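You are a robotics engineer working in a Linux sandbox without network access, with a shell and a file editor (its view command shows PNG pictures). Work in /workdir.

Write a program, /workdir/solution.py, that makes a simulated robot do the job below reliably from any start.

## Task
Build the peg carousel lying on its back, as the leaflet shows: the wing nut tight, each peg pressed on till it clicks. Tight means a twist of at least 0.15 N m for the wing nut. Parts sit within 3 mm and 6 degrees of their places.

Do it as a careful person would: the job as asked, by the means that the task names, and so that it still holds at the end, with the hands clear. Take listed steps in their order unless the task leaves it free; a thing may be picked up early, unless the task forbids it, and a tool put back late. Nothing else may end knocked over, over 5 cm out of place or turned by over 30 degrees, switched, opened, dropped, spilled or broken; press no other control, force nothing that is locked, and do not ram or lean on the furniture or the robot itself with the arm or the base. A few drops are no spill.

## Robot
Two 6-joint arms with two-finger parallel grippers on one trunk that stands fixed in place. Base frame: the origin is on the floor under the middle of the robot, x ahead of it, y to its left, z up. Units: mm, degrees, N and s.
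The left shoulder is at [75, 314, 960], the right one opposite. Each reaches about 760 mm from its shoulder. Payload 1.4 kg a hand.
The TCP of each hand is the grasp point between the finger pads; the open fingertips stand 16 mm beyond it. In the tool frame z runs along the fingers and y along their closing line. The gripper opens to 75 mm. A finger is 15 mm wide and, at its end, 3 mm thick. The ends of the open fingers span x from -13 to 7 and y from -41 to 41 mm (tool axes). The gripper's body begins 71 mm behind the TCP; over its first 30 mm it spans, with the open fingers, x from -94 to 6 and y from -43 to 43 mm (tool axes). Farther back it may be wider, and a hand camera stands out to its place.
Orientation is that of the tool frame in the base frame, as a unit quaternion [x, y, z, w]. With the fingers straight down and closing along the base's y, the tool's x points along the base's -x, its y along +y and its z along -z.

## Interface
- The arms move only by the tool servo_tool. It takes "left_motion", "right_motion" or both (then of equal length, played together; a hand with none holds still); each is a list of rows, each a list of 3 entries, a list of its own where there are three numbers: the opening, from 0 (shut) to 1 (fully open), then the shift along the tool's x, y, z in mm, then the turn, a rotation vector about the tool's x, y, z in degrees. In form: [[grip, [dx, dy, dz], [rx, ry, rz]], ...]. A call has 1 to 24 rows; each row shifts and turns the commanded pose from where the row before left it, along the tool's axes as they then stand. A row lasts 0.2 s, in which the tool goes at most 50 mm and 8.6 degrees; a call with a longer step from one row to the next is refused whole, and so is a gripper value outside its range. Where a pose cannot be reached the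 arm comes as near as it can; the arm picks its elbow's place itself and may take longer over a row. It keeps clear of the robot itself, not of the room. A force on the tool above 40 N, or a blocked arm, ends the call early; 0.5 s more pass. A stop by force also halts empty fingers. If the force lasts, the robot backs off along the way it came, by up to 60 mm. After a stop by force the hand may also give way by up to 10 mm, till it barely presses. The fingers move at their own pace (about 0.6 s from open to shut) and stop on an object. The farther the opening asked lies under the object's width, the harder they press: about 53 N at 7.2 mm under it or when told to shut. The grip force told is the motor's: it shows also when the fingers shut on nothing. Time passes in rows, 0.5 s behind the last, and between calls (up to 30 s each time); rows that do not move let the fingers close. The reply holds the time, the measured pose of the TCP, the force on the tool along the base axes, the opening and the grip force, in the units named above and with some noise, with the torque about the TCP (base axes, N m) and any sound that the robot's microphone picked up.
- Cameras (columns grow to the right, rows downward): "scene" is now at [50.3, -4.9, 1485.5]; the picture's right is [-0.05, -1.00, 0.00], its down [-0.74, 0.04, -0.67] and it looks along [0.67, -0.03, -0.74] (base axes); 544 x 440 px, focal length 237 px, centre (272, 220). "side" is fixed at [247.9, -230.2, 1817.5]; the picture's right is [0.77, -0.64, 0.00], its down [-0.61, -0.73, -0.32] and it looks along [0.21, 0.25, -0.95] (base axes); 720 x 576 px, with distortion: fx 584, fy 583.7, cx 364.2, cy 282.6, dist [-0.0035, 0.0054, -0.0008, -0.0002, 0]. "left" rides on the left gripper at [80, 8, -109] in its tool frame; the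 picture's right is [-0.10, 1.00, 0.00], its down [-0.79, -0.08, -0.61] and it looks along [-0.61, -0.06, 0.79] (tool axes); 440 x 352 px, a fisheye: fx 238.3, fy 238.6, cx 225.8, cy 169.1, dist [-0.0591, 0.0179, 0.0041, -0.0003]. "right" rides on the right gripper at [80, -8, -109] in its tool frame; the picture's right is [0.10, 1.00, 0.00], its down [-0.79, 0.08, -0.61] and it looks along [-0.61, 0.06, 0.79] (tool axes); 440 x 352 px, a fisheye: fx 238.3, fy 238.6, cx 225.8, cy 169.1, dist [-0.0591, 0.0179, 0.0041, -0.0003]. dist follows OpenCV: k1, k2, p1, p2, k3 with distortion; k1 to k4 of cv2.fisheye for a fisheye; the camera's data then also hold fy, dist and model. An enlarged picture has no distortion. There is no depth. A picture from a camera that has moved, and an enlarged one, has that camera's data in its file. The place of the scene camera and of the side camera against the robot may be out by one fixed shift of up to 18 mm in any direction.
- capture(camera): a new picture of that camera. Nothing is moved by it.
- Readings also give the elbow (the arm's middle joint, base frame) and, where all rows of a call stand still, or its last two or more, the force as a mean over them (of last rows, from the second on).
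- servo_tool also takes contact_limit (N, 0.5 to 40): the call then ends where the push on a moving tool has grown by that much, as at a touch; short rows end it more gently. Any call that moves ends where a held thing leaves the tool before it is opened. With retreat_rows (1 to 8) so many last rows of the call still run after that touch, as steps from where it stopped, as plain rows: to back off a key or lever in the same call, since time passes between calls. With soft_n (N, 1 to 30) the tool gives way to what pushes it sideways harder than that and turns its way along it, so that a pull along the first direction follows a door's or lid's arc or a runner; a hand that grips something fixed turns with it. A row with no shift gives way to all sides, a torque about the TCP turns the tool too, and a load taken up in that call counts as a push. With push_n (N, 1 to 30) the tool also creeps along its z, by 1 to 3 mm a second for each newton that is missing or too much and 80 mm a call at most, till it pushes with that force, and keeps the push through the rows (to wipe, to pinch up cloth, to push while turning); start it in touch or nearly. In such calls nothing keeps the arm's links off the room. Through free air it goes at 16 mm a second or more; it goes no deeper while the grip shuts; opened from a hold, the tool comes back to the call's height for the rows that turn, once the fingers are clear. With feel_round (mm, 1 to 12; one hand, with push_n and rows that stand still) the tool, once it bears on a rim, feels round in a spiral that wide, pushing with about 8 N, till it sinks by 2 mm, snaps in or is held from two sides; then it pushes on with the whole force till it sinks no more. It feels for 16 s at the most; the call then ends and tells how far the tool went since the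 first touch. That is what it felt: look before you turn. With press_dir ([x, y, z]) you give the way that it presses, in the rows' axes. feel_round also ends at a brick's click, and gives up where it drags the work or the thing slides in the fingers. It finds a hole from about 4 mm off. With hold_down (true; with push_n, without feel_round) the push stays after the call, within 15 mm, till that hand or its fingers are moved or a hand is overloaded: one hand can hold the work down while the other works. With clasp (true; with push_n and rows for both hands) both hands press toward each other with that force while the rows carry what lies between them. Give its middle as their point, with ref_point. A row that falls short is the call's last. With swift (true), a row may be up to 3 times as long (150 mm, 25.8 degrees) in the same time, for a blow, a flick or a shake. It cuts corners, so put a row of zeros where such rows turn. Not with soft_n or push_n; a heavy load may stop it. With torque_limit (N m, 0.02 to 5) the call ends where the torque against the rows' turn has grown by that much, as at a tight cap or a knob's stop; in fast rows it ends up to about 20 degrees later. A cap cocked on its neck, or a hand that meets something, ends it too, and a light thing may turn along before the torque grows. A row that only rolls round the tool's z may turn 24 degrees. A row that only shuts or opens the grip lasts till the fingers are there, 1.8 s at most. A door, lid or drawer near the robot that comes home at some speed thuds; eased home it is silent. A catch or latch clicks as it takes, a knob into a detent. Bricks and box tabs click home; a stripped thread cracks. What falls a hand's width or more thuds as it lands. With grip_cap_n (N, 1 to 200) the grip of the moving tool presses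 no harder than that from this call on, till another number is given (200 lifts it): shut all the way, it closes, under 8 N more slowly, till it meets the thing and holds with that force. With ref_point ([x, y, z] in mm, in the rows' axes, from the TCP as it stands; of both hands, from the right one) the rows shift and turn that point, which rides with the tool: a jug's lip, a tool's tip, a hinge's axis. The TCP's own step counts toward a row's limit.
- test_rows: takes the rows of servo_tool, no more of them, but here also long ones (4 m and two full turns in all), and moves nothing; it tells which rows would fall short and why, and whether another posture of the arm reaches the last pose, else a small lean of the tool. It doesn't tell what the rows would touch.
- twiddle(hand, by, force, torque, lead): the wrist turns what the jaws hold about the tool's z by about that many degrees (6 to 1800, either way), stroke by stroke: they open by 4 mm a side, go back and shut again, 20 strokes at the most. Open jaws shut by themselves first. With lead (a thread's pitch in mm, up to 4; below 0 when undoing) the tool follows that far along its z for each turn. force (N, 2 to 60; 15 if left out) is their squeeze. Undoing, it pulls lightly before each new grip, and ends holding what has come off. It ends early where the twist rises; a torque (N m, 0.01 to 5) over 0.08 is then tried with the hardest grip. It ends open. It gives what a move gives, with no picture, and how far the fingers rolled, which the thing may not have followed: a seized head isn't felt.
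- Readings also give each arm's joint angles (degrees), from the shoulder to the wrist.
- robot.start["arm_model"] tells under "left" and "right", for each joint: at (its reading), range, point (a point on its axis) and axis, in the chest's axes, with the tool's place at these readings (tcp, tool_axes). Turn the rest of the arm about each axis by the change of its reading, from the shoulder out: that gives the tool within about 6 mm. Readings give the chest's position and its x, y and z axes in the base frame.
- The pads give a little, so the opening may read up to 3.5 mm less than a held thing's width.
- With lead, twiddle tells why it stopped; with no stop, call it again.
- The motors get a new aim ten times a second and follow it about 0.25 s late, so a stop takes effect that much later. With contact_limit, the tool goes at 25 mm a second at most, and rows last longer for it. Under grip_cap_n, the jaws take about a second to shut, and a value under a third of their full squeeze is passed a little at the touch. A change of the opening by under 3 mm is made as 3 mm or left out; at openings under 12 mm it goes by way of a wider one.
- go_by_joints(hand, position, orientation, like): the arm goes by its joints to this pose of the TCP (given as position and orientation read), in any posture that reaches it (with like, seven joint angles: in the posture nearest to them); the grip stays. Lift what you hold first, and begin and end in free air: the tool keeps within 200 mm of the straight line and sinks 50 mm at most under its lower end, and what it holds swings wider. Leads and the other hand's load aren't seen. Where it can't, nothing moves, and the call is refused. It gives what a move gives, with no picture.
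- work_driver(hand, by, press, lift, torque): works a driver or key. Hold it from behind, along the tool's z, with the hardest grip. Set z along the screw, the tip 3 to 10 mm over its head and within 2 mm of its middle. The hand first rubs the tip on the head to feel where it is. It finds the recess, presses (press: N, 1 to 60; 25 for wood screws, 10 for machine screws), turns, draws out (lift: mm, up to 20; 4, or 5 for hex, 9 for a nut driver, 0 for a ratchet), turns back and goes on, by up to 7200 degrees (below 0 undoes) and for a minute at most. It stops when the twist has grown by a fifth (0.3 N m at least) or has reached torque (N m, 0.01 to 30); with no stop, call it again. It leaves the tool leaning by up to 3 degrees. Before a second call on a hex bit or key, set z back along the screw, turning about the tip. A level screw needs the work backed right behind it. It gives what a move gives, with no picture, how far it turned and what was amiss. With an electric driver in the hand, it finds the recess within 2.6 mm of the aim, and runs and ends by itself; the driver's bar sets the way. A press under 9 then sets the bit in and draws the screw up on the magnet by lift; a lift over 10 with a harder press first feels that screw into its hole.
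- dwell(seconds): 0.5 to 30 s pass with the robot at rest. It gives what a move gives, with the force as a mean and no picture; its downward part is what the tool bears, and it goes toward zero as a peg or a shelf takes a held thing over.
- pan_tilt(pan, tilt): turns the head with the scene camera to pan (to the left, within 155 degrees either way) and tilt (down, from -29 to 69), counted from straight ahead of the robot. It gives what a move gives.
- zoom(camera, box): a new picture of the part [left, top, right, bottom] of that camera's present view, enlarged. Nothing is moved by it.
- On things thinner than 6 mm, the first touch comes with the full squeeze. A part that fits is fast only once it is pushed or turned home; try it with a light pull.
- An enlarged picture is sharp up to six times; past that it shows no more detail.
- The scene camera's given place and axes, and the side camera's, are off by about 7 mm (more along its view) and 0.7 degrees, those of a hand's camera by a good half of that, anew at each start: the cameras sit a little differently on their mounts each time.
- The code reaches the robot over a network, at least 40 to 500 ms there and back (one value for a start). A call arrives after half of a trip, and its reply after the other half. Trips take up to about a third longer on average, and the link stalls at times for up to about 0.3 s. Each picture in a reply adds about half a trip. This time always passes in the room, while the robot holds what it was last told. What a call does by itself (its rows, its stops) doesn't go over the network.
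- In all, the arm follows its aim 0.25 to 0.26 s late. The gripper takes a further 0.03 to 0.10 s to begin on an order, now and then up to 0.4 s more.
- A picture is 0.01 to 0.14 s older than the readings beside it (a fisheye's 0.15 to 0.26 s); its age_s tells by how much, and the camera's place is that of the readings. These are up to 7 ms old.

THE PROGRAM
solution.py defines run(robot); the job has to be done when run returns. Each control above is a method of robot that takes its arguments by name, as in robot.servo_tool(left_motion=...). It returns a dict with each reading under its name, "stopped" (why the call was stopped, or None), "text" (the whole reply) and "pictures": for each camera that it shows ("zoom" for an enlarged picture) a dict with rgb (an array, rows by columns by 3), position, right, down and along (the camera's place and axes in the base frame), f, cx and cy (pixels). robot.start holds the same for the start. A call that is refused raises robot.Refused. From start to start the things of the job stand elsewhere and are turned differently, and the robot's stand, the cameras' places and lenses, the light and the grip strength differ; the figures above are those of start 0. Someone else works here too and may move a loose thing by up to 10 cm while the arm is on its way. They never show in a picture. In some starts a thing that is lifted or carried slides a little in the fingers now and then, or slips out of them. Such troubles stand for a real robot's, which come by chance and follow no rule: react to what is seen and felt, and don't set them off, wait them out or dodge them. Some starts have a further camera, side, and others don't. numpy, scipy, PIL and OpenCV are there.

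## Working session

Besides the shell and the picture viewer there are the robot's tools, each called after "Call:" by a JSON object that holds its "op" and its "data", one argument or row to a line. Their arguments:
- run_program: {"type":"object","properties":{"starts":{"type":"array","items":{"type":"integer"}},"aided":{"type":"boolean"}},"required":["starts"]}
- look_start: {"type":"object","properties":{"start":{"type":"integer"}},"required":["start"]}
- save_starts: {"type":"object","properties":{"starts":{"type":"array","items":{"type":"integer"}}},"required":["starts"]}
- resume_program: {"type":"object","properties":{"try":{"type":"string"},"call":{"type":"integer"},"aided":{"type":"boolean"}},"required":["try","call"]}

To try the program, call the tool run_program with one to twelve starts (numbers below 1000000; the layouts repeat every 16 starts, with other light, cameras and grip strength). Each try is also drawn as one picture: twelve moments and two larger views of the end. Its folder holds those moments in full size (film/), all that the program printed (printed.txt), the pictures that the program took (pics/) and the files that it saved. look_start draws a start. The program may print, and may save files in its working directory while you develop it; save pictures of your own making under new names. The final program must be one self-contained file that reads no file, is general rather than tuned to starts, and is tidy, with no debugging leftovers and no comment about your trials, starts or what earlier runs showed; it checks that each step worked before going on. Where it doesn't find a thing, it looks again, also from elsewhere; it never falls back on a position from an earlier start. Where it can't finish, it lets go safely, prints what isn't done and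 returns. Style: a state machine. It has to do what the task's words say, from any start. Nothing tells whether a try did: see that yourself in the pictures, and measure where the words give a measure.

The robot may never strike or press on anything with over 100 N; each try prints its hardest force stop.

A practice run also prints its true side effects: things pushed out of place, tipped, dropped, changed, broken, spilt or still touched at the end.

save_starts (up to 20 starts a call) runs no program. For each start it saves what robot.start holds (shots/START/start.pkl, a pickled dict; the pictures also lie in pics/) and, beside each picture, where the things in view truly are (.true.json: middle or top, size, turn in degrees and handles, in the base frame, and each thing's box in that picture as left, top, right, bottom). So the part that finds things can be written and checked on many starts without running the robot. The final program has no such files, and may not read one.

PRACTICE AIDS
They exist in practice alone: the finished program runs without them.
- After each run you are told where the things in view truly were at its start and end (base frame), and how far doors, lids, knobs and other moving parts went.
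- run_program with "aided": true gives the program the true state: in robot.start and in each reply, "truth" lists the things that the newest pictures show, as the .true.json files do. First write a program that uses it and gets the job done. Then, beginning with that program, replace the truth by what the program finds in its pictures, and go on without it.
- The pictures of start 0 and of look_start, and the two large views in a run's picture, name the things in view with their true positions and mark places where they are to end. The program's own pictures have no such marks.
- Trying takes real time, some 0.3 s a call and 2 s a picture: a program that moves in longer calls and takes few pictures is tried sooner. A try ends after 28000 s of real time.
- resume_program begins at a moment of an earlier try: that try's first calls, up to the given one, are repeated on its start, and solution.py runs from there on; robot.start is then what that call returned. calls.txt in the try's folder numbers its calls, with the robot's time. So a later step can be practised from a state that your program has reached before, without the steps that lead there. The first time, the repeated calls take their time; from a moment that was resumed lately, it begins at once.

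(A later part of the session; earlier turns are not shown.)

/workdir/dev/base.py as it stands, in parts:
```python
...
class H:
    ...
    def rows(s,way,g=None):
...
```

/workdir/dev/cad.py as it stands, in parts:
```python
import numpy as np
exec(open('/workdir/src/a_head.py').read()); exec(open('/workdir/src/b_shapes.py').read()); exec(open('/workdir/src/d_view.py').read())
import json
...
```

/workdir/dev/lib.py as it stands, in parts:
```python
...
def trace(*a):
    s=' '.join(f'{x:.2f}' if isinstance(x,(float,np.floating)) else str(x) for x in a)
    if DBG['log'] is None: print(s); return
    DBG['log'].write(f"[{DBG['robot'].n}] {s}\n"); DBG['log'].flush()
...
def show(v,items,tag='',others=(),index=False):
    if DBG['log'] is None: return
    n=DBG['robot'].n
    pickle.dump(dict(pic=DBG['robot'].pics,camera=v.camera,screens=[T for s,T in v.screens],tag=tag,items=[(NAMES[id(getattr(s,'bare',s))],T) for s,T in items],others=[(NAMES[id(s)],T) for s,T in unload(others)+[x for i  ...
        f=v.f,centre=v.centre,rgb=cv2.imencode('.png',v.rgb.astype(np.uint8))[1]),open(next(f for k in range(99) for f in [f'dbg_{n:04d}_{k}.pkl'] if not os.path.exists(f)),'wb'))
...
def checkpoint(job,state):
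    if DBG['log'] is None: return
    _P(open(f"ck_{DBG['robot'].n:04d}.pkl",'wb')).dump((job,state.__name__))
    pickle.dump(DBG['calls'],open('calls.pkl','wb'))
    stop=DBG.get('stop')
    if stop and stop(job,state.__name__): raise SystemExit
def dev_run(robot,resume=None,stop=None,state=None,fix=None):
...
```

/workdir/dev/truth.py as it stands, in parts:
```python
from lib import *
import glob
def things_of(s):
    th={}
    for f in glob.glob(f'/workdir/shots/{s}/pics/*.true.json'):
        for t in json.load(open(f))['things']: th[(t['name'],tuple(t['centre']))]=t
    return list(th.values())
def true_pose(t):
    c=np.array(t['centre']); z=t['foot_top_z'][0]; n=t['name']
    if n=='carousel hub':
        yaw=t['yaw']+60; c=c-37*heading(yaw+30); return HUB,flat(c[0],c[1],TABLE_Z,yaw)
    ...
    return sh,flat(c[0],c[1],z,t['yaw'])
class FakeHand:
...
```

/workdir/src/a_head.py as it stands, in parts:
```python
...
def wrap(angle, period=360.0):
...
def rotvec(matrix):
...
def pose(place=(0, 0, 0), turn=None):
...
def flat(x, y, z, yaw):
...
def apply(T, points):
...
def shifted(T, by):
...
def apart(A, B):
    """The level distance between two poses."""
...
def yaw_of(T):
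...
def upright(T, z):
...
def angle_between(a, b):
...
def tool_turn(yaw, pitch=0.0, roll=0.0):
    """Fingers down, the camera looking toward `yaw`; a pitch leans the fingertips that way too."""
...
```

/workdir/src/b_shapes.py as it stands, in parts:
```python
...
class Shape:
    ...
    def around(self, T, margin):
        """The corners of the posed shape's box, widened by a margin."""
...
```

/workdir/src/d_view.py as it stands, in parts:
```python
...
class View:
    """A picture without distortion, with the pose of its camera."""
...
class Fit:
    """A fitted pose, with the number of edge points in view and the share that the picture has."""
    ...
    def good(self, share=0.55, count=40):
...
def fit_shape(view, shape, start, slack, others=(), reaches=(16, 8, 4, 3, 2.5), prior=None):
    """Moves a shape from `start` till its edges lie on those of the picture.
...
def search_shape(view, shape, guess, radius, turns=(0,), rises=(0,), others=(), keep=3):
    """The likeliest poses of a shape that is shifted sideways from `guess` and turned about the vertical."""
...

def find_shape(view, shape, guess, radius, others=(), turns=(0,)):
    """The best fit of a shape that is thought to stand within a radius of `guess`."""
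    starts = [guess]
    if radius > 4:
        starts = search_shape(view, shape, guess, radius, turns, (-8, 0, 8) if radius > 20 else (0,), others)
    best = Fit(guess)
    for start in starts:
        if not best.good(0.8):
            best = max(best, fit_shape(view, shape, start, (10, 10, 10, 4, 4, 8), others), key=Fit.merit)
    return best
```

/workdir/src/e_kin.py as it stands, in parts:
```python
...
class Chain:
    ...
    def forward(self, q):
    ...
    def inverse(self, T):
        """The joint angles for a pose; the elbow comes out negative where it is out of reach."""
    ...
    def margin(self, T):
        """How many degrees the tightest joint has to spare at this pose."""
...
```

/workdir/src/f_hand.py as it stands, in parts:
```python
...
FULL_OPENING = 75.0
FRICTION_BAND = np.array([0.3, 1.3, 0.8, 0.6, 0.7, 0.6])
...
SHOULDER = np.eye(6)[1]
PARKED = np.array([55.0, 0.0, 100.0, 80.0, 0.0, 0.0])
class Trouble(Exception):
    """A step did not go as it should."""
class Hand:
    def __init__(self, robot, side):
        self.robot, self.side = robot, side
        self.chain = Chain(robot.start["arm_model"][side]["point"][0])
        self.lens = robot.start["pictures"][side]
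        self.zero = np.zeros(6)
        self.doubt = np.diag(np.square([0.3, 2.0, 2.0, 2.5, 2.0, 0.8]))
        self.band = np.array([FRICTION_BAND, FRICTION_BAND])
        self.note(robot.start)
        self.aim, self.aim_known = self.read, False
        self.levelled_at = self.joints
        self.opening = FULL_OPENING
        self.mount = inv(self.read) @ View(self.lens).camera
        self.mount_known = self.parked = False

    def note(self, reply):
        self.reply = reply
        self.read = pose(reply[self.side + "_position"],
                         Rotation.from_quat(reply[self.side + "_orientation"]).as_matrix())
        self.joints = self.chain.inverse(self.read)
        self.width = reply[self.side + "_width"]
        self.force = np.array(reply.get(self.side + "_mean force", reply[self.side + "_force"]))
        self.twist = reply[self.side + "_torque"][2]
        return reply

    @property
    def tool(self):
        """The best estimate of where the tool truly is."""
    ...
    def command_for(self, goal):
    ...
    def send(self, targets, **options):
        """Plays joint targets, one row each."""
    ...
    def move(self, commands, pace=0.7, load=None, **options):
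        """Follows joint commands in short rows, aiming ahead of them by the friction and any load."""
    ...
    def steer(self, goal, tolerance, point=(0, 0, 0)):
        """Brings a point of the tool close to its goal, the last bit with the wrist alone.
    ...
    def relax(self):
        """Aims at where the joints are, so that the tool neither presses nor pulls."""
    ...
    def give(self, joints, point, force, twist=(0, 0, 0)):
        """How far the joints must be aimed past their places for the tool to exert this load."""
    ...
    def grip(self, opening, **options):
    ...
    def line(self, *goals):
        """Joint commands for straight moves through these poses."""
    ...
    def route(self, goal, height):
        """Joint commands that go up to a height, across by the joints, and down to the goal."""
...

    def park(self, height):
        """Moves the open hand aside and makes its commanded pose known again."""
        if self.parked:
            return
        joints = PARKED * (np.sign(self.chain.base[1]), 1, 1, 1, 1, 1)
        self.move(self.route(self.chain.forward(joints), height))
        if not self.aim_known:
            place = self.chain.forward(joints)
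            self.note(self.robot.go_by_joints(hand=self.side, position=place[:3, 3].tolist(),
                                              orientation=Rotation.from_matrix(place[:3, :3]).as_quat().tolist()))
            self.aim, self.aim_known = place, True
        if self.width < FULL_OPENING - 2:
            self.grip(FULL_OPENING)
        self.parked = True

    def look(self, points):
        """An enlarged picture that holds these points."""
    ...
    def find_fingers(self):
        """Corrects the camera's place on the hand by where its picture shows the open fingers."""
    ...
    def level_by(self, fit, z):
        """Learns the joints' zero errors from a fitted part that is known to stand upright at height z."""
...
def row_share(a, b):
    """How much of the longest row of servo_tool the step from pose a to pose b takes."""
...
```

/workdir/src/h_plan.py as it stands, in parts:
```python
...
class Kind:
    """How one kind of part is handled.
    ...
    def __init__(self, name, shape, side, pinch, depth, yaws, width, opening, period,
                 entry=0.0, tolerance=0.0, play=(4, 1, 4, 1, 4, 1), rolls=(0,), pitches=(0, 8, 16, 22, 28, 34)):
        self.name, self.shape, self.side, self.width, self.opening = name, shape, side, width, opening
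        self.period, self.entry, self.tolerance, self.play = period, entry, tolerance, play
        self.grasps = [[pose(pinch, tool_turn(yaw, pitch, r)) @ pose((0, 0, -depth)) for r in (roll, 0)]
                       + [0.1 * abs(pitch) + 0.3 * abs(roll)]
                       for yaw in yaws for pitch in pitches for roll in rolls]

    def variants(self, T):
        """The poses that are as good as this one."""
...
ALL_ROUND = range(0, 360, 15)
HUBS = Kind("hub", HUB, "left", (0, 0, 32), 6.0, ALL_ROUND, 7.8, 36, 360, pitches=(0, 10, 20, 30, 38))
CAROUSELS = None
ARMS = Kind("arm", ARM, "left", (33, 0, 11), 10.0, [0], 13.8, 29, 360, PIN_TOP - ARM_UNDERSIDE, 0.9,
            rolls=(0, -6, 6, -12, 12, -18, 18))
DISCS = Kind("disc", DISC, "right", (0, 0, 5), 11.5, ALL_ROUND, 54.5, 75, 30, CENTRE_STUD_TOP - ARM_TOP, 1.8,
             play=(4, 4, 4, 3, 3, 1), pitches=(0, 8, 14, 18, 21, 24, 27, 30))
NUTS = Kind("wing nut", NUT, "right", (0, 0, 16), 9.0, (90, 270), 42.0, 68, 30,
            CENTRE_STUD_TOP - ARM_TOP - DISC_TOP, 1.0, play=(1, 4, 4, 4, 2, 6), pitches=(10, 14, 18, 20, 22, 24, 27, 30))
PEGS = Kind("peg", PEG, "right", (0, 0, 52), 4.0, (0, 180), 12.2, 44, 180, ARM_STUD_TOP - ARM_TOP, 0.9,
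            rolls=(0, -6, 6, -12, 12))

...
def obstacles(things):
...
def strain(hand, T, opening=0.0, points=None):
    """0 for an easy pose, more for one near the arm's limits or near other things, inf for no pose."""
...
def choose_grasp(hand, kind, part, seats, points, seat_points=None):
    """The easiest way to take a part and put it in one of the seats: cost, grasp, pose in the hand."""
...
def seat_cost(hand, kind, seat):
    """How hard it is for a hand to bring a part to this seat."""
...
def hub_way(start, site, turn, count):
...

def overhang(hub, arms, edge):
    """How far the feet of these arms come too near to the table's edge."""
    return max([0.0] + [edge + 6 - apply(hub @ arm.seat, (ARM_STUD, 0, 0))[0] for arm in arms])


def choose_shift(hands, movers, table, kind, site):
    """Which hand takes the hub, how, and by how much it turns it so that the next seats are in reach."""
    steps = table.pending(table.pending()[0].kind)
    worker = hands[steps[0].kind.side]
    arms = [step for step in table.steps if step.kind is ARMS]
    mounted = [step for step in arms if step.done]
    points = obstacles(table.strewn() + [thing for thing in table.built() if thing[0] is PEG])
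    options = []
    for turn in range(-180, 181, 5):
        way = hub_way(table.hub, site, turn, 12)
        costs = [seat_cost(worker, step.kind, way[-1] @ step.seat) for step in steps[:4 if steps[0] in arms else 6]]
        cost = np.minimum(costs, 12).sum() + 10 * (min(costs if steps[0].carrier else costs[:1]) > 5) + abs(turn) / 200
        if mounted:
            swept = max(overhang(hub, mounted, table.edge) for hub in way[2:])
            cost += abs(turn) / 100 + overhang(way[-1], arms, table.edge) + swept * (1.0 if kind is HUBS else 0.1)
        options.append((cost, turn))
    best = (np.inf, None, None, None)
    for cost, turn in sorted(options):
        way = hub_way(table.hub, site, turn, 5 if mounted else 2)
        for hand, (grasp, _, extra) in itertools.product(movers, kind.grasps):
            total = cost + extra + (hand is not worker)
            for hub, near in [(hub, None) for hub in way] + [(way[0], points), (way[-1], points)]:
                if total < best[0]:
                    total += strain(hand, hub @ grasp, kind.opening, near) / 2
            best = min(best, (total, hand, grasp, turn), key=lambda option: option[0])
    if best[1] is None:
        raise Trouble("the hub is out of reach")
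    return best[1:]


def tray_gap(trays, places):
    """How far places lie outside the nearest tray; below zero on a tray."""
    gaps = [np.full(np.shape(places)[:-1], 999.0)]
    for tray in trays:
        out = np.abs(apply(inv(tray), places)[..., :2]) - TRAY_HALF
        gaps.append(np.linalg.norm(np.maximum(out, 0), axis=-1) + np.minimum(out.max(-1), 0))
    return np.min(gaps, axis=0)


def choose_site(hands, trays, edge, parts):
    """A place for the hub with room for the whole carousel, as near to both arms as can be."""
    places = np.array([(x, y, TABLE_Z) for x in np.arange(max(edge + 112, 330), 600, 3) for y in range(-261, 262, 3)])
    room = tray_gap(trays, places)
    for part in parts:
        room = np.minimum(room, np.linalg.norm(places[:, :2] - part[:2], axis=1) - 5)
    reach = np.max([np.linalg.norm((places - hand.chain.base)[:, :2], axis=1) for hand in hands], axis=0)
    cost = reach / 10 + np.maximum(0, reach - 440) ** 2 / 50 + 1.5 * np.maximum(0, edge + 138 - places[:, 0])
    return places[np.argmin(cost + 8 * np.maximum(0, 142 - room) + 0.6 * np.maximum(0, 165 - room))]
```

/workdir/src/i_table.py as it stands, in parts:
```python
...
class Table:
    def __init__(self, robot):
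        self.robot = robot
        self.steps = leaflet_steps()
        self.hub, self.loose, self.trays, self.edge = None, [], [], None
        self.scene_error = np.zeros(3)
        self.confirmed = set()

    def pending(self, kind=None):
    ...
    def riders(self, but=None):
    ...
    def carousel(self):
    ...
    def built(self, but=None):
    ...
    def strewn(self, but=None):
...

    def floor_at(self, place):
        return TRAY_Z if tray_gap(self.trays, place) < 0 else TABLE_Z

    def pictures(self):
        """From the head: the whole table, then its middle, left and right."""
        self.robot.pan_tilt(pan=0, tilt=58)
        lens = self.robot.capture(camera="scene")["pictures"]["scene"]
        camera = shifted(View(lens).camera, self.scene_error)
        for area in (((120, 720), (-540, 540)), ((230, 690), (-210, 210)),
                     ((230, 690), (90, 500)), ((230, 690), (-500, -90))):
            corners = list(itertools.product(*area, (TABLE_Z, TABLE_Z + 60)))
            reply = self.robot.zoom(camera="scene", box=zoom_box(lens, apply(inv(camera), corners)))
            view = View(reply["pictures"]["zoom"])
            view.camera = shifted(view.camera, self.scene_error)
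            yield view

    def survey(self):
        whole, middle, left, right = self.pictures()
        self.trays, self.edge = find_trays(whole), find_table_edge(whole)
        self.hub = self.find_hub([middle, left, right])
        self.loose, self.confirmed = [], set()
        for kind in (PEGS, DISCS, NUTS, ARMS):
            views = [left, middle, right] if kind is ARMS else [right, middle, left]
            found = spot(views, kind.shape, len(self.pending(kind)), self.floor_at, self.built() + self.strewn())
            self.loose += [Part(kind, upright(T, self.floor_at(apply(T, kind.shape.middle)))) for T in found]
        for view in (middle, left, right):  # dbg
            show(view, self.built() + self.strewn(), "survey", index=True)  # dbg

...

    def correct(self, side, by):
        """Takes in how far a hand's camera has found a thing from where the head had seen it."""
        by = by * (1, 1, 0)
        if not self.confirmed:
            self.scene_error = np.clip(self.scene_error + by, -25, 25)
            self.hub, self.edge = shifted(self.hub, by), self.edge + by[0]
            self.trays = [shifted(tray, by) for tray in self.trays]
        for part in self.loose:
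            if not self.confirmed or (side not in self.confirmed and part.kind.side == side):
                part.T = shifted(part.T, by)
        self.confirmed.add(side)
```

```bash
cd /workdir && python - <<'E'
p='src/f_hand.py'; s=open(p).read()
s=s.replace("self.aim, self.aim_known = self.read, False\n        self.levelled_at","self.aim = self.read\n        self.levelled_at")
s=s.replace("""                self.aim, self.aim_known = self.read, False
                raise Trouble""","""                self.aim = self.read
                raise Trouble""")
s=s.replace("""    def park(self, height):
        \"\"\"Moves the open hand aside and makes its commanded pose known again.\"\"\"
        if self.parked:
            return
        joints = PARKED * (np.sign(self.chain.base[1]), 1, 1, 1, 1, 1)
        self.move(self.route(self.chain.forward(joints), height))
        if not self.aim_known:
            place = self.chain.forward(joints)
            self.note(self.robot.go_by_joints(hand=self.side, position=place[:3, 3].tolist(),
                                              orientation=Rotation.from_matrix(place[:3, :3]).as_quat().tolist()))
            self.aim, self.aim_known = place, True
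        if self.width < FULL_OPENING - 2:
            self.grip(FULL_OPENING)
        self.parked = True
""","""    def reset_aim(self):
        \"\"\"Makes the commanded pose known again, which drifts over many rows. For free air only.\"\"\"
        place = self.read
        self.note(self.robot.go_by_joints(hand=self.side, position=place[:3, 3].tolist(),
                                          orientation=Rotation.from_matrix(place[:3, :3]).as_quat().tolist(),
                                          like=list(self.reply[self.side + "_joint angles"])))
        self.aim = place
        trace("reset", self.joints - self.chain.inverse(place), self.reply["clock"])  # dbg

    def park(self, height):
        \"\"\"Moves the open hand out of the head's view.\"\"\"
        if not self.parked:
            self.opening = FULL_OPENING
            self.move(self.route(self.chain.forward(PARKED * (np.sign(self.chain.base[1]), 1, 1, 1, 1, 1)), height))
            self.parked = True
""")
s=s.replace("""        self.twist = reply[self.side + "_torque"][2]
""","""        self.twist = reply[self.side + "_torque"][2]
        self.angles = reply[self.side + "_joint angles"]
""").replace("""like=list(self.reply[self.side + "_joint angles"])))""","like=list(self.angles)))")
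open(p,'w').write(s)

p='src/d_view.py'; s=open(p).read()
s=s.replace("def find_shape(view, shape, guess, radius, others=(), turns=(0,)):","def find_shape(view, shape, guess, radius, others=(), turns=(0,), slack=(10, 10, 10, 4, 4, 8)):")
s=s.replace("""    starts = [guess]
    if radius > 4:
        starts = search_shape(view, shape, guess, radius, turns, (-8, 0, 8) if radius > 20 else (0,), others)
    best = Fit(guess)
    for start in starts:
        if not best.good(0.8):
            best = max(best, fit_shape(view, shape, start, (10, 10, 10, 4, 4, 8), others), key=Fit.merit)
    return best
""","""    best = Fit(guess)
    if radius < 10:
        best = fit_shape(view, shape, guess, slack, others)
    if not best.good(0.7):
        for start in search_shape(view, shape, guess, max(radius, 4), turns, (-8, 0, 8) if radius > 20 else (0,), others):
            if not best.good(0.8):
                reaches = (16, 8, 4, 3, 2.5) if radius >= 10 else (6, 4, 3, 2.5)
                best = max(best, fit_shape(view, shape, start, slack, others, reaches), key=Fit.merit)
    return best
""")
open(p,'w').write(s)

p='src/h_plan.py'; s=open(p).read()
s=s.replace("CAROUSELS = None\n","")
s=s.replace("""PEGS = Kind(""","""WINGS = Kind("wing nut", NUT, "right", (0, 0, 16), 9.0, (90, 270), 42.0, 75, 180, pitches=(15, 10, 20, 5, 25, 0, 32))
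PEGS = Kind(""")
a=s.index("def overhang("); b=s.index("def tray_gap(")
s=s[:a]+'''def overhang(hub, arms, edge):
    """How far the feet of these arms come too near to the table's edge."""
    return max([0.0] + [edge + 8 - apply(hub @ arm.seat, (ARM_STUD, 0, 0))[0] for arm in arms])


def step_cost(hand, table, hub, step):
    """How hard a step is with the hub at this pose. A peg needs the table under its arm's foot."""
    if step.carrier and overhang(hub, [step.carrier], table.edge):
        return np.inf
    return seat_cost(hand, step.kind, hub @ step.seat)


def choose_shift(worker, movers, table, site):
    """Which hand takes the hub, how, and by how much it turns it so that the next seats are in reach.

    It is taken by its stud, or by the nut once that is on, and then only turned the way that tightens."""
    steps = table.pending(table.pending()[0].kind)
    kind, handle = table.handle()
    arms = [step for step in table.steps if step.kind is ARMS]
    mounted = [step for step in arms if step.done]
    points = obstacles(table.strewn() + [thing for thing in table.built() if thing[0] is PEG])
    options = []
    for turn in range(-180, 181 if kind is HUBS else 1, 5):
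        way = hub_way(table.hub, site, turn, 12)
        costs = [step_cost(worker, table, way[-1], step) for step in steps[:4 if steps[0] in arms else 6]]
        cost = np.minimum(costs, 12).sum() + 10 * (min(costs if steps[0].carrier else costs[:1]) > 5) + abs(turn) / 200
        if mounted and kind is HUBS:
            swept = max(overhang(hub, mounted, table.edge) for hub in way[2:])
            cost += abs(turn) / 100 + overhang(way[-1], arms, table.edge) + swept
        options.append((cost, turn))
    best = (np.inf, None, None, None)
    for cost, turn in sorted(options):
        way = hub_way(table.hub, site, turn, 5 if mounted else 2)
        for hand, (grasp, _, extra) in itertools.product(movers, kind.grasps):
            total = cost + extra + (hand is not worker)
            for hub, near in [(hub, None) for hub in way] + [(way[0], points)]:
                if total < best[0]:
                    total += strain(hand, hub @ handle @ grasp, kind.opening, near) / 2
            best = min(best, (total, hand, grasp, turn), key=lambda option: option[0])
    if best[1] is None:
        raise Trouble("the hub is out of reach")
    return best[1:]


def choose_stroke(hands, place):
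    """The hand and grasp that can turn the nut by half a turn, and the nut's yaw at the end of such a stroke."""
    best = (3.0, None, None, None)
    for hand, (rank, (grasp, _, _)) in itertools.product(hands, enumerate(WINGS.grasps[:len(WINGS.grasps) // 2])):
        margins = np.array([hand.chain.margin(flat(*place, yaw) @ grasp) for yaw in range(0, 360, 10)])
        worst = ndimage.minimum_filter1d(margins, 21, mode="wrap")
        merit = min(worst.max(), 14) - 0.5 * rank + 2 * (hand.side == WINGS.side)
        if worst.max() > 4:
            best = max(best, (merit, hand, grasp, 10 * worst.argmax() - 90), key=lambda option: option[0])
    if best[1] is None:
        raise Trouble("the wing nut is out of reach")
    return best[1:]


'''+s[b:]
a=s.index("def choose_site(")
s=s[:a]+'''def site_costs(hands, table, places):
    """How ill places suit the hub: it needs room for the whole carousel, near to the arms that work on it."""
    room = tray_gap(table.trays, places)
    for shape, T in table.strewn():
        if table.floor_at(T[:3, 3]) == TABLE_Z:
            room = np.minimum(room, np.linalg.norm(places[:, None, :2] - apply(T, shape.box)[:, :2], axis=2).min(1) - 5)
    reach = np.max([np.linalg.norm((places - hand.chain.base)[:, :2], axis=1) for hand in hands], axis=0)
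    inset = places[:, 0] - table.edge
    return (reach / 10 + np.maximum(0, reach - 440) ** 2 / 50 + 0.5 * np.maximum(0, 330 - places[:, 0])
            + 1.5 * np.maximum(0, 138 - inset) + 20 * np.maximum(0, 112 - inset)
            + 0.6 * np.maximum(0, 165 - room) + 8 * np.maximum(0, 142 - room))


def choose_site(hands, table):
    """The best place for the hub, and how much worse its present place is."""
    places = np.array([(x, y, TABLE_Z) for x in range(300, 600, 3) for y in range(-261, 262, 3)] + [table.hub[:3, 3]])
    costs = site_costs(hands, table, places)
    return places[costs.argmin()], costs[-1] - costs.min()
'''
open(p,'w').write(s)

p='src/i_table.py'; s=open(p).read()
s=s.replace("""        self.scene_error = np.zeros(3)
        self.confirmed = set()
""","""        self.anchor, self.parts_confirmed = None, False
        self.nut = next(step for step in self.steps if step.kind is NUTS)
        self.tight = False
""")
s=s.replace("""    def floor_at(self""","""    def handle(self):
        \"\"\"What the hub is held by to move it, and where on the hub that is.\"\"\"
        return (WINGS, self.nut.place) if self.nut.done else (HUBS, pose())

    def floor_at(self""")
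s=s.replace("camera = shifted(View(lens).camera, self.scene_error)","camera = View(lens).camera")
s=s.replace("""            view = View(reply["pictures"]["zoom"])
            view.camera = shifted(view.camera, self.scene_error)
            yield view
""","""            yield View(reply["pictures"]["zoom"])
""")
s=s.replace("self.loose, self.confirmed = [], set()","self.loose, self.anchor, self.parts_confirmed = [], None, False")
a=s.index("    def correct(")
s=s[:a]+'''    def anchor_to(self, side, hub):
        """Shifts all that the head has seen to where one hand, which has found the hub, takes it to be."""
        by = hub[:3, 3] - self.hub[:3, 3]
        self.anchor, self.hub, self.edge = side, hub, self.edge + by[0]
        self.trays = [shifted(tray, by) for tray in self.trays]
        for part in self.loose:
            part.T = shifted(part.T, by)

    def confirm(self, part, seen):
        """Takes in where the hand has found a part; the first such find corrects the others too."""
        by = seen[:3, 3] - part.T[:3, 3]
        for other in [] if self.parts_confirmed else self.loose:
            other.T = shifted(other.T, by)
        part.T, self.parts_confirmed = seen, True
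'''
open(p,'w').write(s)
E
cat > src/j_job.py <<'E'
# ---------------------------------------------------------------------------------------------
# The state machine: each state is a method that returns the next one
# ---------------------------------------------------------------------------------------------
MOST_TROUBLES, MOST_SHIFTS, MOST_STROKES = 14, 12, 30
HOVER = 4.5
SCREW_PRESS, TIGHT_TWIST = 24.0, 0.23


def backed_off(T, by):
    return T @ pose((0, 0, -by))


class Job:
    def __init__(self, robot):
        self.robot, self.table = robot, Table(robot)
        self.hands = {side: Hand(robot, side) for side in ("left", "right")}
        self.hand = self.hands["left"]
        self.task = self.step = self.part = self.held = self.base = self.turn = self.stroke = None
        self.troubles = self.shifts = self.strokes = 0
        self.twists = [0.1]

    def run(self, state=None):
        state = state or self.survey
        while state:
            trace("STATE", state.__name__)  # dbg
            checkpoint(self, state)  # dbg
            try:
                state = state()
            except (Trouble, self.robot.Refused) as trouble:
                print(f"{state.__name__}: {trouble}")
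                trace("TROUBLE", trouble)  # dbg
                self.troubles += 1
                state = self.recover if self.troubles < MOST_TROUBLES else None
        if self.table.pending():
            print("Not done:", ", ".join(step.kind.name for step in self.table.pending()))

    # ----- helpers ---------------------------------------------------------------------------
    @property
    def height(self):
        """A height at which the hand in use, and what it holds, passes over everything."""
        return 850.0 if self.hand.side == "left" and self.table.pending(ARMS) else 905.0

    def site(self):
        return choose_site(self.hands.values() if not self.table.tight else [self.hands[PEGS.side]], self.table)

    def sight(self, shape, guess, radius, others=(), turns=(0,), level=True):
        """Finds an upright thing with the camera of the hand in use."""
        view = self.hand.look(shape.around(guess, radius + 8))
        fit = find_shape(view, shape, guess, radius, others, turns)
        show(view, [(shape, fit.T)], f"sight {fit.share:.2f}", others)  # dbg
        if not fit.good(0.5):
            raise Trouble("a part is not where it was seen before")
        T = upright(self.hand.level_by(fit, guess[2, 3]), guess[2, 3]) if level else upright(fit.T, fit.T[2, 3])
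        trace("sight", fit.share, fit.count, "raw", (fit.T - guess)[:3, 3], "now", (T - guess)[:2, 3], wrap(yaw_of(T) - yaw_of(guess)), "zero", self.hand.zero)  # dbg
        return T

    def sight_hub(self, radius, turns=(-6, 0, 6)):
        table = self.table
        table.hub = self.sight(table.carousel(), table.hub, radius, turns=turns)

    def sight_nut(self, turns):
        table = self.table
        nut = self.sight(NUT, table.hub @ table.nut.place, 9, turns=turns, level=False)
        table.hub = flat(*nut[:2, 3], TABLE_Z, yaw_of(table.hub))
        table.nut.place = inv(table.hub) @ nut
        return nut

    def close_in(self, kind, grasp):
        """From just short of a grasp, goes in and grips."""
        hand = self.hand
        hand.move(hand.line(backed_off(grasp, 15)), pace=0.2)
        hand.steer(backed_off(grasp, 15), 2.0)
        hand.move(hand.line(grasp), pace=0.12)
        self.take(kind, grasp)

    def take(self, kind, grasp):
        hand = self.hand
        hand.steer(grasp, 1.2)
        trace("grasp error", (inv(grasp) @ hand.tool)[:3, 3], rotvec(inv(grasp) @ hand.tool))  # dbg
        hand.grip(0)
        trace("width", hand.width)  # dbg
        if not -4.5 < hand.width - kind.width < 2.5:
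            raise Trouble(f"the fingers have missed the {kind.name}")

    def let_go(self, opening, back=30.0):
        hand = self.hand
        hand.relax()
        hand.grip(opening)
        self.held = self.part = None
        if back:
            hand.move(hand.line(shifted(hand.tool, back * UP)), pace=0.2)

    @property
    def seat(self):
        carrier = self.step.carrier
        return self.base @ (inv(carrier.seat) if carrier else pose()) @ self.step.seat @ self.turn

    def measure(self, radius=0):
        """Finds the held part and what it goes onto in one picture; gives its pose from the seat."""
        table, hand, kind, carrier = self.table, self.hand, self.step.kind, self.step.carrier
        base, others = (ARM, table.built(carrier)) if carrier else (table.carousel(), [])
        part = hand.tool @ self.held
        focus = apply(self.seat, list(itertools.product((-40, 40), (-40, 40), (0,)))) if carrier else base.around(self.base, radius)
        view = hand.look(np.vstack([focus, apply(part, kind.shape.box * (kind is not ARMS) + (0, 0, 1))]))
        held = fit_shape(view, kind.shape, part, kind.play, reaches=(12, 8, 5, 3, 2.5))
        slack = (10, 10, 10, 4, 4, 8) if radius else (8, 8, 3, 1, 1, 6)
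        fit = find_shape(view, base, self.base, radius, others + [(kind.shape, held.T)], (-4, 0, 4), slack)
        held = fit_shape(view, kind.shape, held.T, kind.play, others + [(base, fit.T)], (4, 3, 2.5), prior=part)
        show(view, [(base, fit.T), (kind.shape, held.T)], f"measure {fit.share:.2f} {held.share:.2f}", others)  # dbg
        if not (fit.good(0.45) and held.good(0.4, 25)):
            raise Trouble(f"the {kind.name} or its seat is not to be seen")
        self.held = inv(hand.tool) @ held.T
        self.base = hand.level_by(fit, TABLE_Z) if radius else fit.T
        if not carrier:
            table.hub = upright(self.base, TABLE_Z)
        off = inv(self.seat) @ hand.tool @ self.held
        trace("measure", fit.share, fit.count, held.share, held.count, "held", self.held[:3, 3], "off", off[:3, 3], rotvec(off), "base", self.base[2, 3], np.degrees(self.base[:2, 2]), "zero", hand.zero)  # dbg
        return off

    def landing(self, height):
        """The turn of the shoulder alone that brings the part to this height over its seat, and its pose then."""
        hand = self.hand
        turns = np.arange(-5, 8, 0.05)
        poses = [inv(self.seat) @ hand.chain.forward(hand.joints + hand.zero + turn * SHOULDER) @ self.held
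                 for turn in turns]
        best = int(np.argmin([abs(T[2, 3] - height) for T in poses]))
        return turns[best], poses[best]

    # ----- states ----------------------------------------------------------------------------
    def survey(self):
        """With both hands aside, finds everything with the head's camera."""
        for hand in self.hands.values():
            hand.park(905.0)
            if not hand.mount_known:
                hand.find_fingers()
        self.table.survey()
        return self.plan

    def plan(self):
        """Chooses the next task and the hand for it."""
        table = self.table
        if table.nut.done and not table.tight:
            hand, self.task = choose_stroke(self.hands.values(), (table.hub @ table.nut.place)[:3, 3])[0], self.reach_nut
        elif table.pending():
            kind = table.pending()[0].kind
            hand, self.task = self.hands[kind.side], self.fetch
            options = table.pending(kind) if kind is PEGS else table.pending()[:1]
            costs = [step_cost(hand, table, table.hub, step) for step in options]
            self.step = options[int(np.argmin(costs))]
            site, loss = self.site()
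            trace("plan", kind.name, np.array(costs), table.hub[:2, 3], yaw_of(table.hub), "site", site[:2], loss, "edge", table.edge)  # dbg
            if min(costs) > 6 or kind in (ARMS, DISCS) and loss > (60 if table.riders() else 12) + 10 * self.shifts:
                hand, self.task = choose_shift(hand, self.hands.values(), table, site)[0], self.shift_hub
        else:
            return self.inspect
        if table.anchor is None:
            self.hand = hand
            return self.locate
        return self.task if hand is self.hand else self.survey

    def locate(self):
        """Finds the hub with the hand's own camera, which ties the head's view to that hand."""
        table, hand = self.table, self.hand
        over = table.hub[:3, 3] + UP * (self.height - TABLE_Z - (0 if table.pending(NUTS) else 30))
        poses = [pose(over, tool_turn(yaw, pitch)) @ pose((-35, 0, 0)) for yaw in ALL_ROUND for pitch in (0, 12, 24, 36)]
        hand.move(hand.route(min(poses, key=lambda T: strain(hand, T) + angle_between(-UP, T[:3, 2]) / 10
                                 + abs(hand.chain.inverse(T)[5]) / 50), self.height))
        hand.reset_aim()
        table.anchor_to(hand.side, self.sight(table.carousel(), table.hub, 48, turns=(-6, 0, 6)))
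        if table.nut.done:
            self.sight_nut(range(-90, 90, 10))
        return self.task

    def shift_hub(self):
        """Puts the hub where there is room, turned so that the next seats can be reached."""
        table, hand = self.table, self.hand
        self.shifts += 1
        if self.shifts > MOST_SHIFTS:
            raise Trouble("the hub will not stay within reach")
        kind, site = table.handle()[0], self.site()[0]
        grasp, turn = choose_shift(self.hands[self.step.kind.side], [hand], table, site)[1:]
        target = flat(*site, yaw_of(table.hub) + turn)
        trace("shift", hand.side, table.hub[:2, 3], yaw_of(table.hub), "to", target[:2, 3], yaw_of(target), "grasp", rotvec(grasp @ pose(turn=tool_turn(0).T)))  # dbg
        hand.opening = kind.opening
        hand.move(hand.route(backed_off(table.hub @ table.handle()[1] @ grasp, 32), self.height))
        hand.reset_aim()
        self.sight_hub(18)
        if kind is WINGS:
            self.sight_nut((-8, 0, 8))
        self.close_in(kind, table.hub @ table.handle()[1] @ grasp)
        grasp = inv(table.hub) @ hand.tool
        if table.riders():
            way = hub_way(table.hub, site, turn + 3.0 * np.sign(turn) * (kind is HUBS), 20) + [target]
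            hand.move(hand.line(*(shifted(hub, -1.0 * UP) @ grasp for hub in way)), pace=0.45)
        else:
            hand.move(hand.route(shifted(target, 12 * UP) @ grasp, hand.tool[2, 3] + 45), pace=0.5)
            hand.move(hand.line(shifted(target, -5 * UP) @ grasp), pace=0.08)
        table.hub = upright(hand.tool @ inv(grasp), TABLE_Z)
        self.let_go(kind.opening, 45)
        self.sight_hub(16, (-12, -6, 0, 6, 12))
        trace("hub off target", (inv(target) @ table.hub)[:2, 3], yaw_of(inv(target) @ table.hub))  # dbg
        return self.plan

    def fetch(self):
        """Takes a part for the step in hand."""
        table, hand, kind = self.table, self.hand, self.step.kind
        seats = kind.variants(table.hub @ self.step.seat)

        def best_grasp(part):
            return choose_grasp(hand, kind, part.T, seats, obstacles(table.strewn(part) + table.built()),
                                obstacles(table.strewn(part) + [b for b in table.built() if b[0] is PEG]))

        parts = [part for part in table.loose if part.kind is kind]
        part = min(parts, key=lambda part: best_grasp(part)[0] + apart(part.T, table.hub) / 200, default=None)
        if part is None or best_grasp(part)[1] is None:
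            raise Trouble(f"no {kind.name} is to be had")
        hand.opening = kind.opening
        hand.move(hand.route(backed_off(part.T @ best_grasp(part)[1], 60), self.height))
        hand.reset_aim()
        table.confirm(part, self.sight(kind.shape, part.T, 20 if table.parts_confirmed else 30, turns=(-5, 0, 5)))
        cost, grasp, held = best_grasp(part)
        trace("grasp", kind.name, part.T[:2, 3], cost, grasp is not None and rotvec(grasp @ pose(turn=tool_turn(0).T)))  # dbg
        if grasp is None:
            raise Trouble(f"the {kind.name} is out of reach")
        hand.move(hand.line(backed_off(part.T @ grasp, 50), backed_off(part.T @ grasp, 28)), pace=0.5)
        part.T = self.sight(kind.shape, part.T, 4, table.strewn(part))
        self.close_in(kind, part.T @ grasp)
        table.loose.remove(part)
        self.part, self.held = part, held @ pose(((inv(hand.tool @ held) @ part.T)[:3, 3] * (1, 0, 1)))
        return self.carry

    def carry(self):
        """Brings the part over its seat, high enough to see what is under it."""
        table, hand, kind = self.table, self.hand, self.step.kind
        seat, points = table.hub @ self.step.seat, obstacles(table.strewn())
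        self.turn = min(kind.variants(pose()), key=lambda turn: strain(hand, seat @ turn @ inv(self.held), kind.width + 12, points))
        over = shifted(seat @ self.turn, (kind.entry + (70 if kind is DISCS else 25)) * UP)
        hand.move(hand.route(over @ inv(self.held), self.height))
        self.base = table.hub @ self.step.carrier.place if self.step.carrier else table.hub
        self.measure(22)
        return self.align

    def align(self):
        """Hovers so that lowering the shoulder alone will put the part on its pin or stud."""
        hand, kind = self.hand, self.step.kind
        for attempt in range(6):
            entry = self.seat @ pose((0, 0, kind.entry - 1))
            joints = hand.chain.inverse(entry @ inv(self.held))
            lever = np.linalg.norm((entry[:3, 3] - hand.chain.base)[:2]) - SHOULDER_OUT
            hover = hand.chain.forward(joints - SHOULDER * np.degrees((HOVER + 1) / lever))
            if row_share(hand.tool, hover) > 0.2:
                hand.move(hand.line(shifted(hover, 3 * UP)), pace=0.15)
            hand.steer(hover, 0.6 * kind.tolerance, apply(self.held, (0, 0, 0)))
            self.measure()
            off = self.landing(kind.entry - 1)[1]
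            trace("landing", off[:2, 3], rotvec(off))  # dbg
            if np.linalg.norm(off[:2, 3]) < kind.tolerance * (1 + 0.15 * attempt) and np.abs(rotvec(off)).max() < 2.5:
                return self.insert
        raise Trouble(f"the {kind.name} will not line up")

    def insert(self):
        """Lowers the part onto its pin or stud; if it stays on top, lifts it to line it up again."""
        hand, kind = self.hand, self.step.kind
        lowered = hand.joints + SHOULDER * (self.landing(kind.entry - 4)[0] + FRICTION_BAND[1] + 0.3)
        hand.send(list(np.linspace(hand.joints, lowered, 4)[1:]) + [lowered] * 2)
        off = inv(self.seat) @ hand.tool @ self.held
        trace("entered", off[:3, 3], hand.force)  # dbg
        if off[2, 3] < kind.entry - 2:
            hand.move(hand.line(shifted(hand.tool, -(off[2, 3] + 2 - kind.rest) * UP)), pace=0.05)
        off = self.measure()
        trace("force", hand.force)  # dbg
        if off[2, 3] > kind.rest + 3.5:
            self.step.tries += 1
            if self.step.tries % 4 == 0:
                raise Trouble(f"the {kind.name} will not go down")
            hand.move(hand.line(shifted(hand.tool, (kind.entry + HOVER + 2 - off[2, 3]) * UP)), 0.1)
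            return self.align
        return self.press if kind is PEGS else self.release

    def press(self):
        """Presses the peg harder and harder till it clicks."""
        hand = self.hand
        joints = hand.joints
        for force in (8, 13, 18, 23, 27, 31, 34):
            hand.send([joints + hand.give(joints, self.held[:3, 3], -force * UP)] * 3)
            trace("press", force, hand.force, (inv(self.seat) @ hand.tool @ self.held)[:3, 3])  # dbg
            if "click" in hand.reply["text"]:
                self.measure()  # dbg
                return self.release
        self.measure()  # dbg
        raise Trouble("the peg does not click")

    def release(self):
        """Lets go, and checks that the part has stayed on its seat."""
        table, hand, step = self.table, self.hand, self.step
        place = hand.tool @ self.held
        self.let_go(step.kind.width + 16, 22)
        step.place = step.seat @ self.turn @ (upright(inv(self.seat) @ place, step.kind.rest) if step.kind is NUTS else pose())
        step.done = True
        return self.plan

    def reach_nut(self):
        """Brings the open fingers down round the nut."""
        table, hand = self.table, self.hand
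        nut = table.hub @ table.nut.place
        grasp, end = self.stroke = choose_stroke([hand], nut[:3, 3])[1:]
        trace("stroke", hand.side, rotvec(grasp @ pose(turn=tool_turn(90).T)), end)  # dbg
        hand.opening = FULL_OPENING
        hand.move(hand.route(flat(*nut[:3, 3] + 30 * UP, end + 90) @ grasp, nut[2, 3] + 70))
        self.sight_hub(16)
        nut = self.sight_nut(range(-90, 90, 10))
        hand.move(hand.line(flat(*nut[:3, 3] + 4 * UP, end + 90) @ grasp), pace=0.15)
        return self.screw

    def screw(self):
        """One stroke on the wing nut, pressing down so that the table holds the carousel against the twist."""
        table, hand, (grasp, end) = self.table, self.hand, self.stroke
        self.strokes += 1
        if self.strokes > MOST_STROKES:
            raise Trouble("the wing nut does not get tight")
        nut = table.hub @ table.nut.place
        start = end + 10 + (yaw_of(nut) - end - 10) % 180
        now = end + 90 + wrap(yaw_of(hand.tool @ inv(grasp)) - end - 90)
        hand.move(hand.line(*(flat(*nut[:3, 3] + 2 * UP, yaw) @ grasp for yaw in np.linspace(now, start, 12))), pace=0.85)
        hand.reset_aim()
        nut = self.sight_nut((-8, 0, 8))
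        start += wrap(yaw_of(nut) - start, 180)
        self.take(WINGS, flat(*nut[:3, 3], start) @ grasp)
        axis = (hand.tool @ inv(grasp))[:3, 3]
        load = (inv(grasp)[:3, 3], -SCREW_PRESS * UP)
        hand.move([hand.joints] * 3, load=load)
        yaws = np.linspace(start, end, int((start - end) / 36) + 2)
        for first, last in zip(yaws, yaws[1:]):
            hand.move([hand.command_for(flat(*axis, yaw) @ grasp) for yaw in np.linspace(first, last, 6)[1:]], 0.85, load)
            self.twists.append(hand.twist)
            table.tight = hand.twist - np.median(self.twists) > TIGHT_TWIST
            if table.tight:
                break
        trace("twists", np.array(self.twists[-len(yaws) + 1:]) * 100, "force", hand.force, "z", nut[2, 3])  # dbg
        table.nut.place = flat(*table.nut.place[:3, 3], yaw_of(inv(table.hub) @ hand.tool @ inv(grasp)))
        self.let_go(FULL_OPENING, 30 * table.tight)
        return self.survey if table.tight else self.screw

    def inspect(self):
        self.hand.park(self.height)
        return None

    def recover(self):
        return self.survey if self.held is None and self.hand.width > 20 and self.troubles < 3 else None


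def run(robot):
    Job(robot).run()
E
python - <<'E'
p='/workdir/src/h_plan.py'; s=open(p).read()
s=s.replace("entry=0.0, tolerance=0.0, play=","entry=0.0, tolerance=0.0, rest=0.0, play=").replace("self.period, self.entry, self.tolerance, self.play = period, entry, tolerance, play","self.period, self.entry, self.tolerance, self.rest, self.play = period, entry, tolerance, rest, play")
s=s.replace("DISC_TOP, 1.0, play=","DISC_TOP, 1.0, 7.0, play=").replace("ARM_STUD_TOP - ARM_TOP, 0.9,\n","ARM_STUD_TOP - ARM_TOP, 0.9, 4.0,\n")
open(p,'w').write(s)
E
cat > solution.py <<'E'
import sys; sys.path.insert(0,'/workdir/dev')
from lib import *
def run(robot):
    dev_run(robot)
E
cat > dev/t_stroke.py <<'E'
import sys; sys.path.insert(0,'/workdir/dev')
from truth import *
st=pickle.load(open(f'shots/0/start.pkl','rb')); H=[FakeHand(st,'left'),FakeHand(st,'right')]
for xy in [(437,63),(389,0),(398,-84),(447,12),(447,-45),(440,0),(432,-84),(330,0),(361,63),(465,0),(480,0),(490,0)]:
    try:
        t=time.time(); h,g,e=choose_stroke(H,np.r_[xy,774]); print(xy,h.side,rotvec(g@pose(turn=tool_turn(90).T)),e,round(min(h.chain.margin(flat(*xy,774,e+a)@g) for a in range(0,191,10))),round(time.time()-t,2))
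    except Trouble as x: print(xy,x)
E
python dev/t_stroke.py
```

```text
(437, 63) left [15. -0.  0.] 150 15 0.02
(389, 0) right [15. -0.  0.] 220 20 0.02
(398, -84) right [15. -0.  0.] 210 20 0.02
(447, 12) right [15. -0.  0.] 220 16 0.02
(447, -45) right [15. -0.  0.] 210 21 0.02
(440, 0) right [15. -0.  0.] 220 16 0.02
(432, -84) right [15. -0.  0.] 210 17 0.02
(330, 0) right [15. -0.  0.] 230 15 0.02
(361, 63) right [15. -0.  0.] 230 18 0.02
(465, 0) right [15. -0.  0.] 220 14 0.02
(480, 0) right [10. -0.  0.] 210 12 0.02
(490, 0) the wing nut is out of reach
```

Call:
{"op": "run_program", "data": {
  "starts": [1,2],
  "aided": true
}}

```text
start 1: the program ran to its end; ended at 1149 s after 768 calls; force stops 0; side effects: pc peg0 is still touched; picture: runs/026_start1/film.png
truly, at the start (base frame, mm): carousel hub middle [491.0, -51.0, 761.0], turned -141.0 degrees; carousel arm middle [372.0, 279.0, 758.0], turned -100.0 degrees; carousel arm middle [414.0, 272.0, 758.0], turned -100.0 degrees; carousel arm middle [456.0, 264.0, 758.0], turned -100.0 degrees; carousel arm middle [499.0, 257.0, 758.0], turned -100.0 degrees; carousel arm middle [541.0, 250.0, 758.0], turned -100.0 degrees; carousel arm middle [583.0, 243.0, 758.0], turned -100.0 degrees; locking disc middle [550.0, -270.0, 749.0], turned -90.0 degrees; swivel peg middle [390.0, -245.0, 781.0], turned -90.0 degrees; swivel peg middle [390.0, -320.0, 781.0], turned -90.0 degrees; swivel peg middle [390.0, -395.0, 781.0], turned -90.0 degrees; swivel peg middle [460.0, -245.0, 781.0], turned -90.0 degrees; swivel peg middle [460.0, -320.0, 781.0], turned -90.0 degrees; swivel peg middle [460.0, -395.0, 781.0], turned -90.0 degrees; wing nut middle [550.0, -375.0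, 755.0], turned -90.0 degrees; peg tray middle [475.0, -320.0, 746.0], turned -90.0 degrees
truly, at the end (base frame, mm): carousel hub middle [362.0, -45.0, 761.0], turned 141.0 degrees; carousel arm middle [451.0, 6.0, 754.0], turned 18.0 degrees; carousel arm middle [399.0, 51.0, 754.0], turned 78.0 degrees; carousel arm middle [376.0, -86.0, 754.0], turned -97.0 degrees; carousel arm middle [333.0, 28.0, 754.0], turned 139.0 degrees; carousel arm middle [322.0, -43.0, 754.0], turned -157.0 degrees; carousel arm middle [439.0, -62.0, 754.0], turned -40.0 degrees; locking disc middle [386.0, -18.0, 763.0], turned 131.0 degrees; swivel peg middle [374.0, -126.0, 804.0], turned -97.0 degrees; swivel peg middle [390.0, -320.0, 781.0], turned -90.0 degrees; swivel peg middle [390.0, -395.0, 781.0], turned -90.0 degrees; swivel peg middle [460.0, -245.0, 781.0], turned -90.0 degrees; swivel peg middle [460.0, -320.0, 781.0], turned -90.0 degrees; swivel peg middle [460.0, -395.0, 781.0], turned -90.0 degrees; wing nut middle [386.0, -17.0, 779.0], turned 131.0 degrees; peg tray middle [475.0, -320.0, 746.0], turned -90.0 degrees
insert: the peg will not go down
Not done: peg, peg, peg, peg, peg, peg
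real 1014 s, cpu 35 s

start 2: the program ran to its end; ended at 284 s after 150 calls; force stops 0; side effects: pc arm1 is still touched; picture: runs/026_start2/film.png
truly, at the start (base frame, mm): carousel hub middle [490.0, -85.0, 761.0], turned -25.0 degrees; carousel arm middle [366.0, 189.0, 758.0], turned -82.0 degrees; carousel arm middle [409.0, 195.0, 758.0], turned -82.0 degrees; carousel arm middle [451.0, 201.0, 758.0], turned -82.0 degrees; carousel arm middle [494.0, 207.0, 758.0], turned -82.0 degrees; carousel arm middle [536.0, 213.0, 758.0], turned -82.0 degrees; carousel arm middle [579.0, 219.0, 758.0], turned -82.0 degrees; locking disc middle [553.0, -370.0, 749.0], turned -91.0 degrees; swivel peg middle [394.0, -340.0, 781.0], turned -91.0 degrees; swivel peg middle [392.0, -415.0, 781.0], turned -91.0 degrees; swivel peg middle [390.0, -490.0, 781.0], turned -91.0 degrees; swivel peg middle [464.0, -342.0, 781.0], turned -91.0 degrees; swivel peg middle [462.0, -417.0, 781.0], turned -91.0 degrees; swivel peg middle [460.0, -492.0, 781.0], turned -91.0 degrees; wing nut middle [550.0, -474.0, 755.0], turned -91.0 degrees; arm tray middle [472.0, 204.0, 746.0], turned -82.0 degrees
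truly, at the end (base frame, mm): carousel hub middle [431.0, -73.0, 761.0], turned -65.0 degrees; carousel arm middle [437.0, -32.0, 754.0], turned 55.0 degrees; carousel arm middle [467.0, -96.0, 771.0], turned -6.0 degrees; carousel arm middle [451.0, 201.0, 758.0], turned -82.0 degrees; carousel arm middle [494.0, 207.0, 758.0], turned -82.0 degrees; carousel arm middle [536.0, 213.0, 758.0], turned -82.0 degrees; carousel arm middle [579.0, 219.0, 758.0], turned -82.0 degrees; locking disc middle [553.0, -370.0, 749.0], turned -91.0 degrees; swivel peg middle [394.0, -340.0, 781.0], turned -91.0 degrees; swivel peg middle [392.0, -415.0, 781.0], turned -91.0 degrees; swivel peg middle [390.0, -490.0, 781.0], turned -91.0 degrees; swivel peg middle [464.0, -342.0, 781.0], turned -91.0 degrees; swivel peg middle [462.0, -417.0, 781.0], turned -91.0 degrees; swivel peg middle [460.0, -492.0, 781.0], turned -91.0 degrees; wing nut middle [550.0, -474.0, 755.0], turned -91.0 degrees; arm tray middle [472.0, 204.0, 746.0], turned -82.0 degrees
insert: the arm will not go down
Not done: arm, arm, arm, arm, arm, disc, wing nut, peg, peg, peg, peg, peg, peg
real 155 s, cpu 14 s
```

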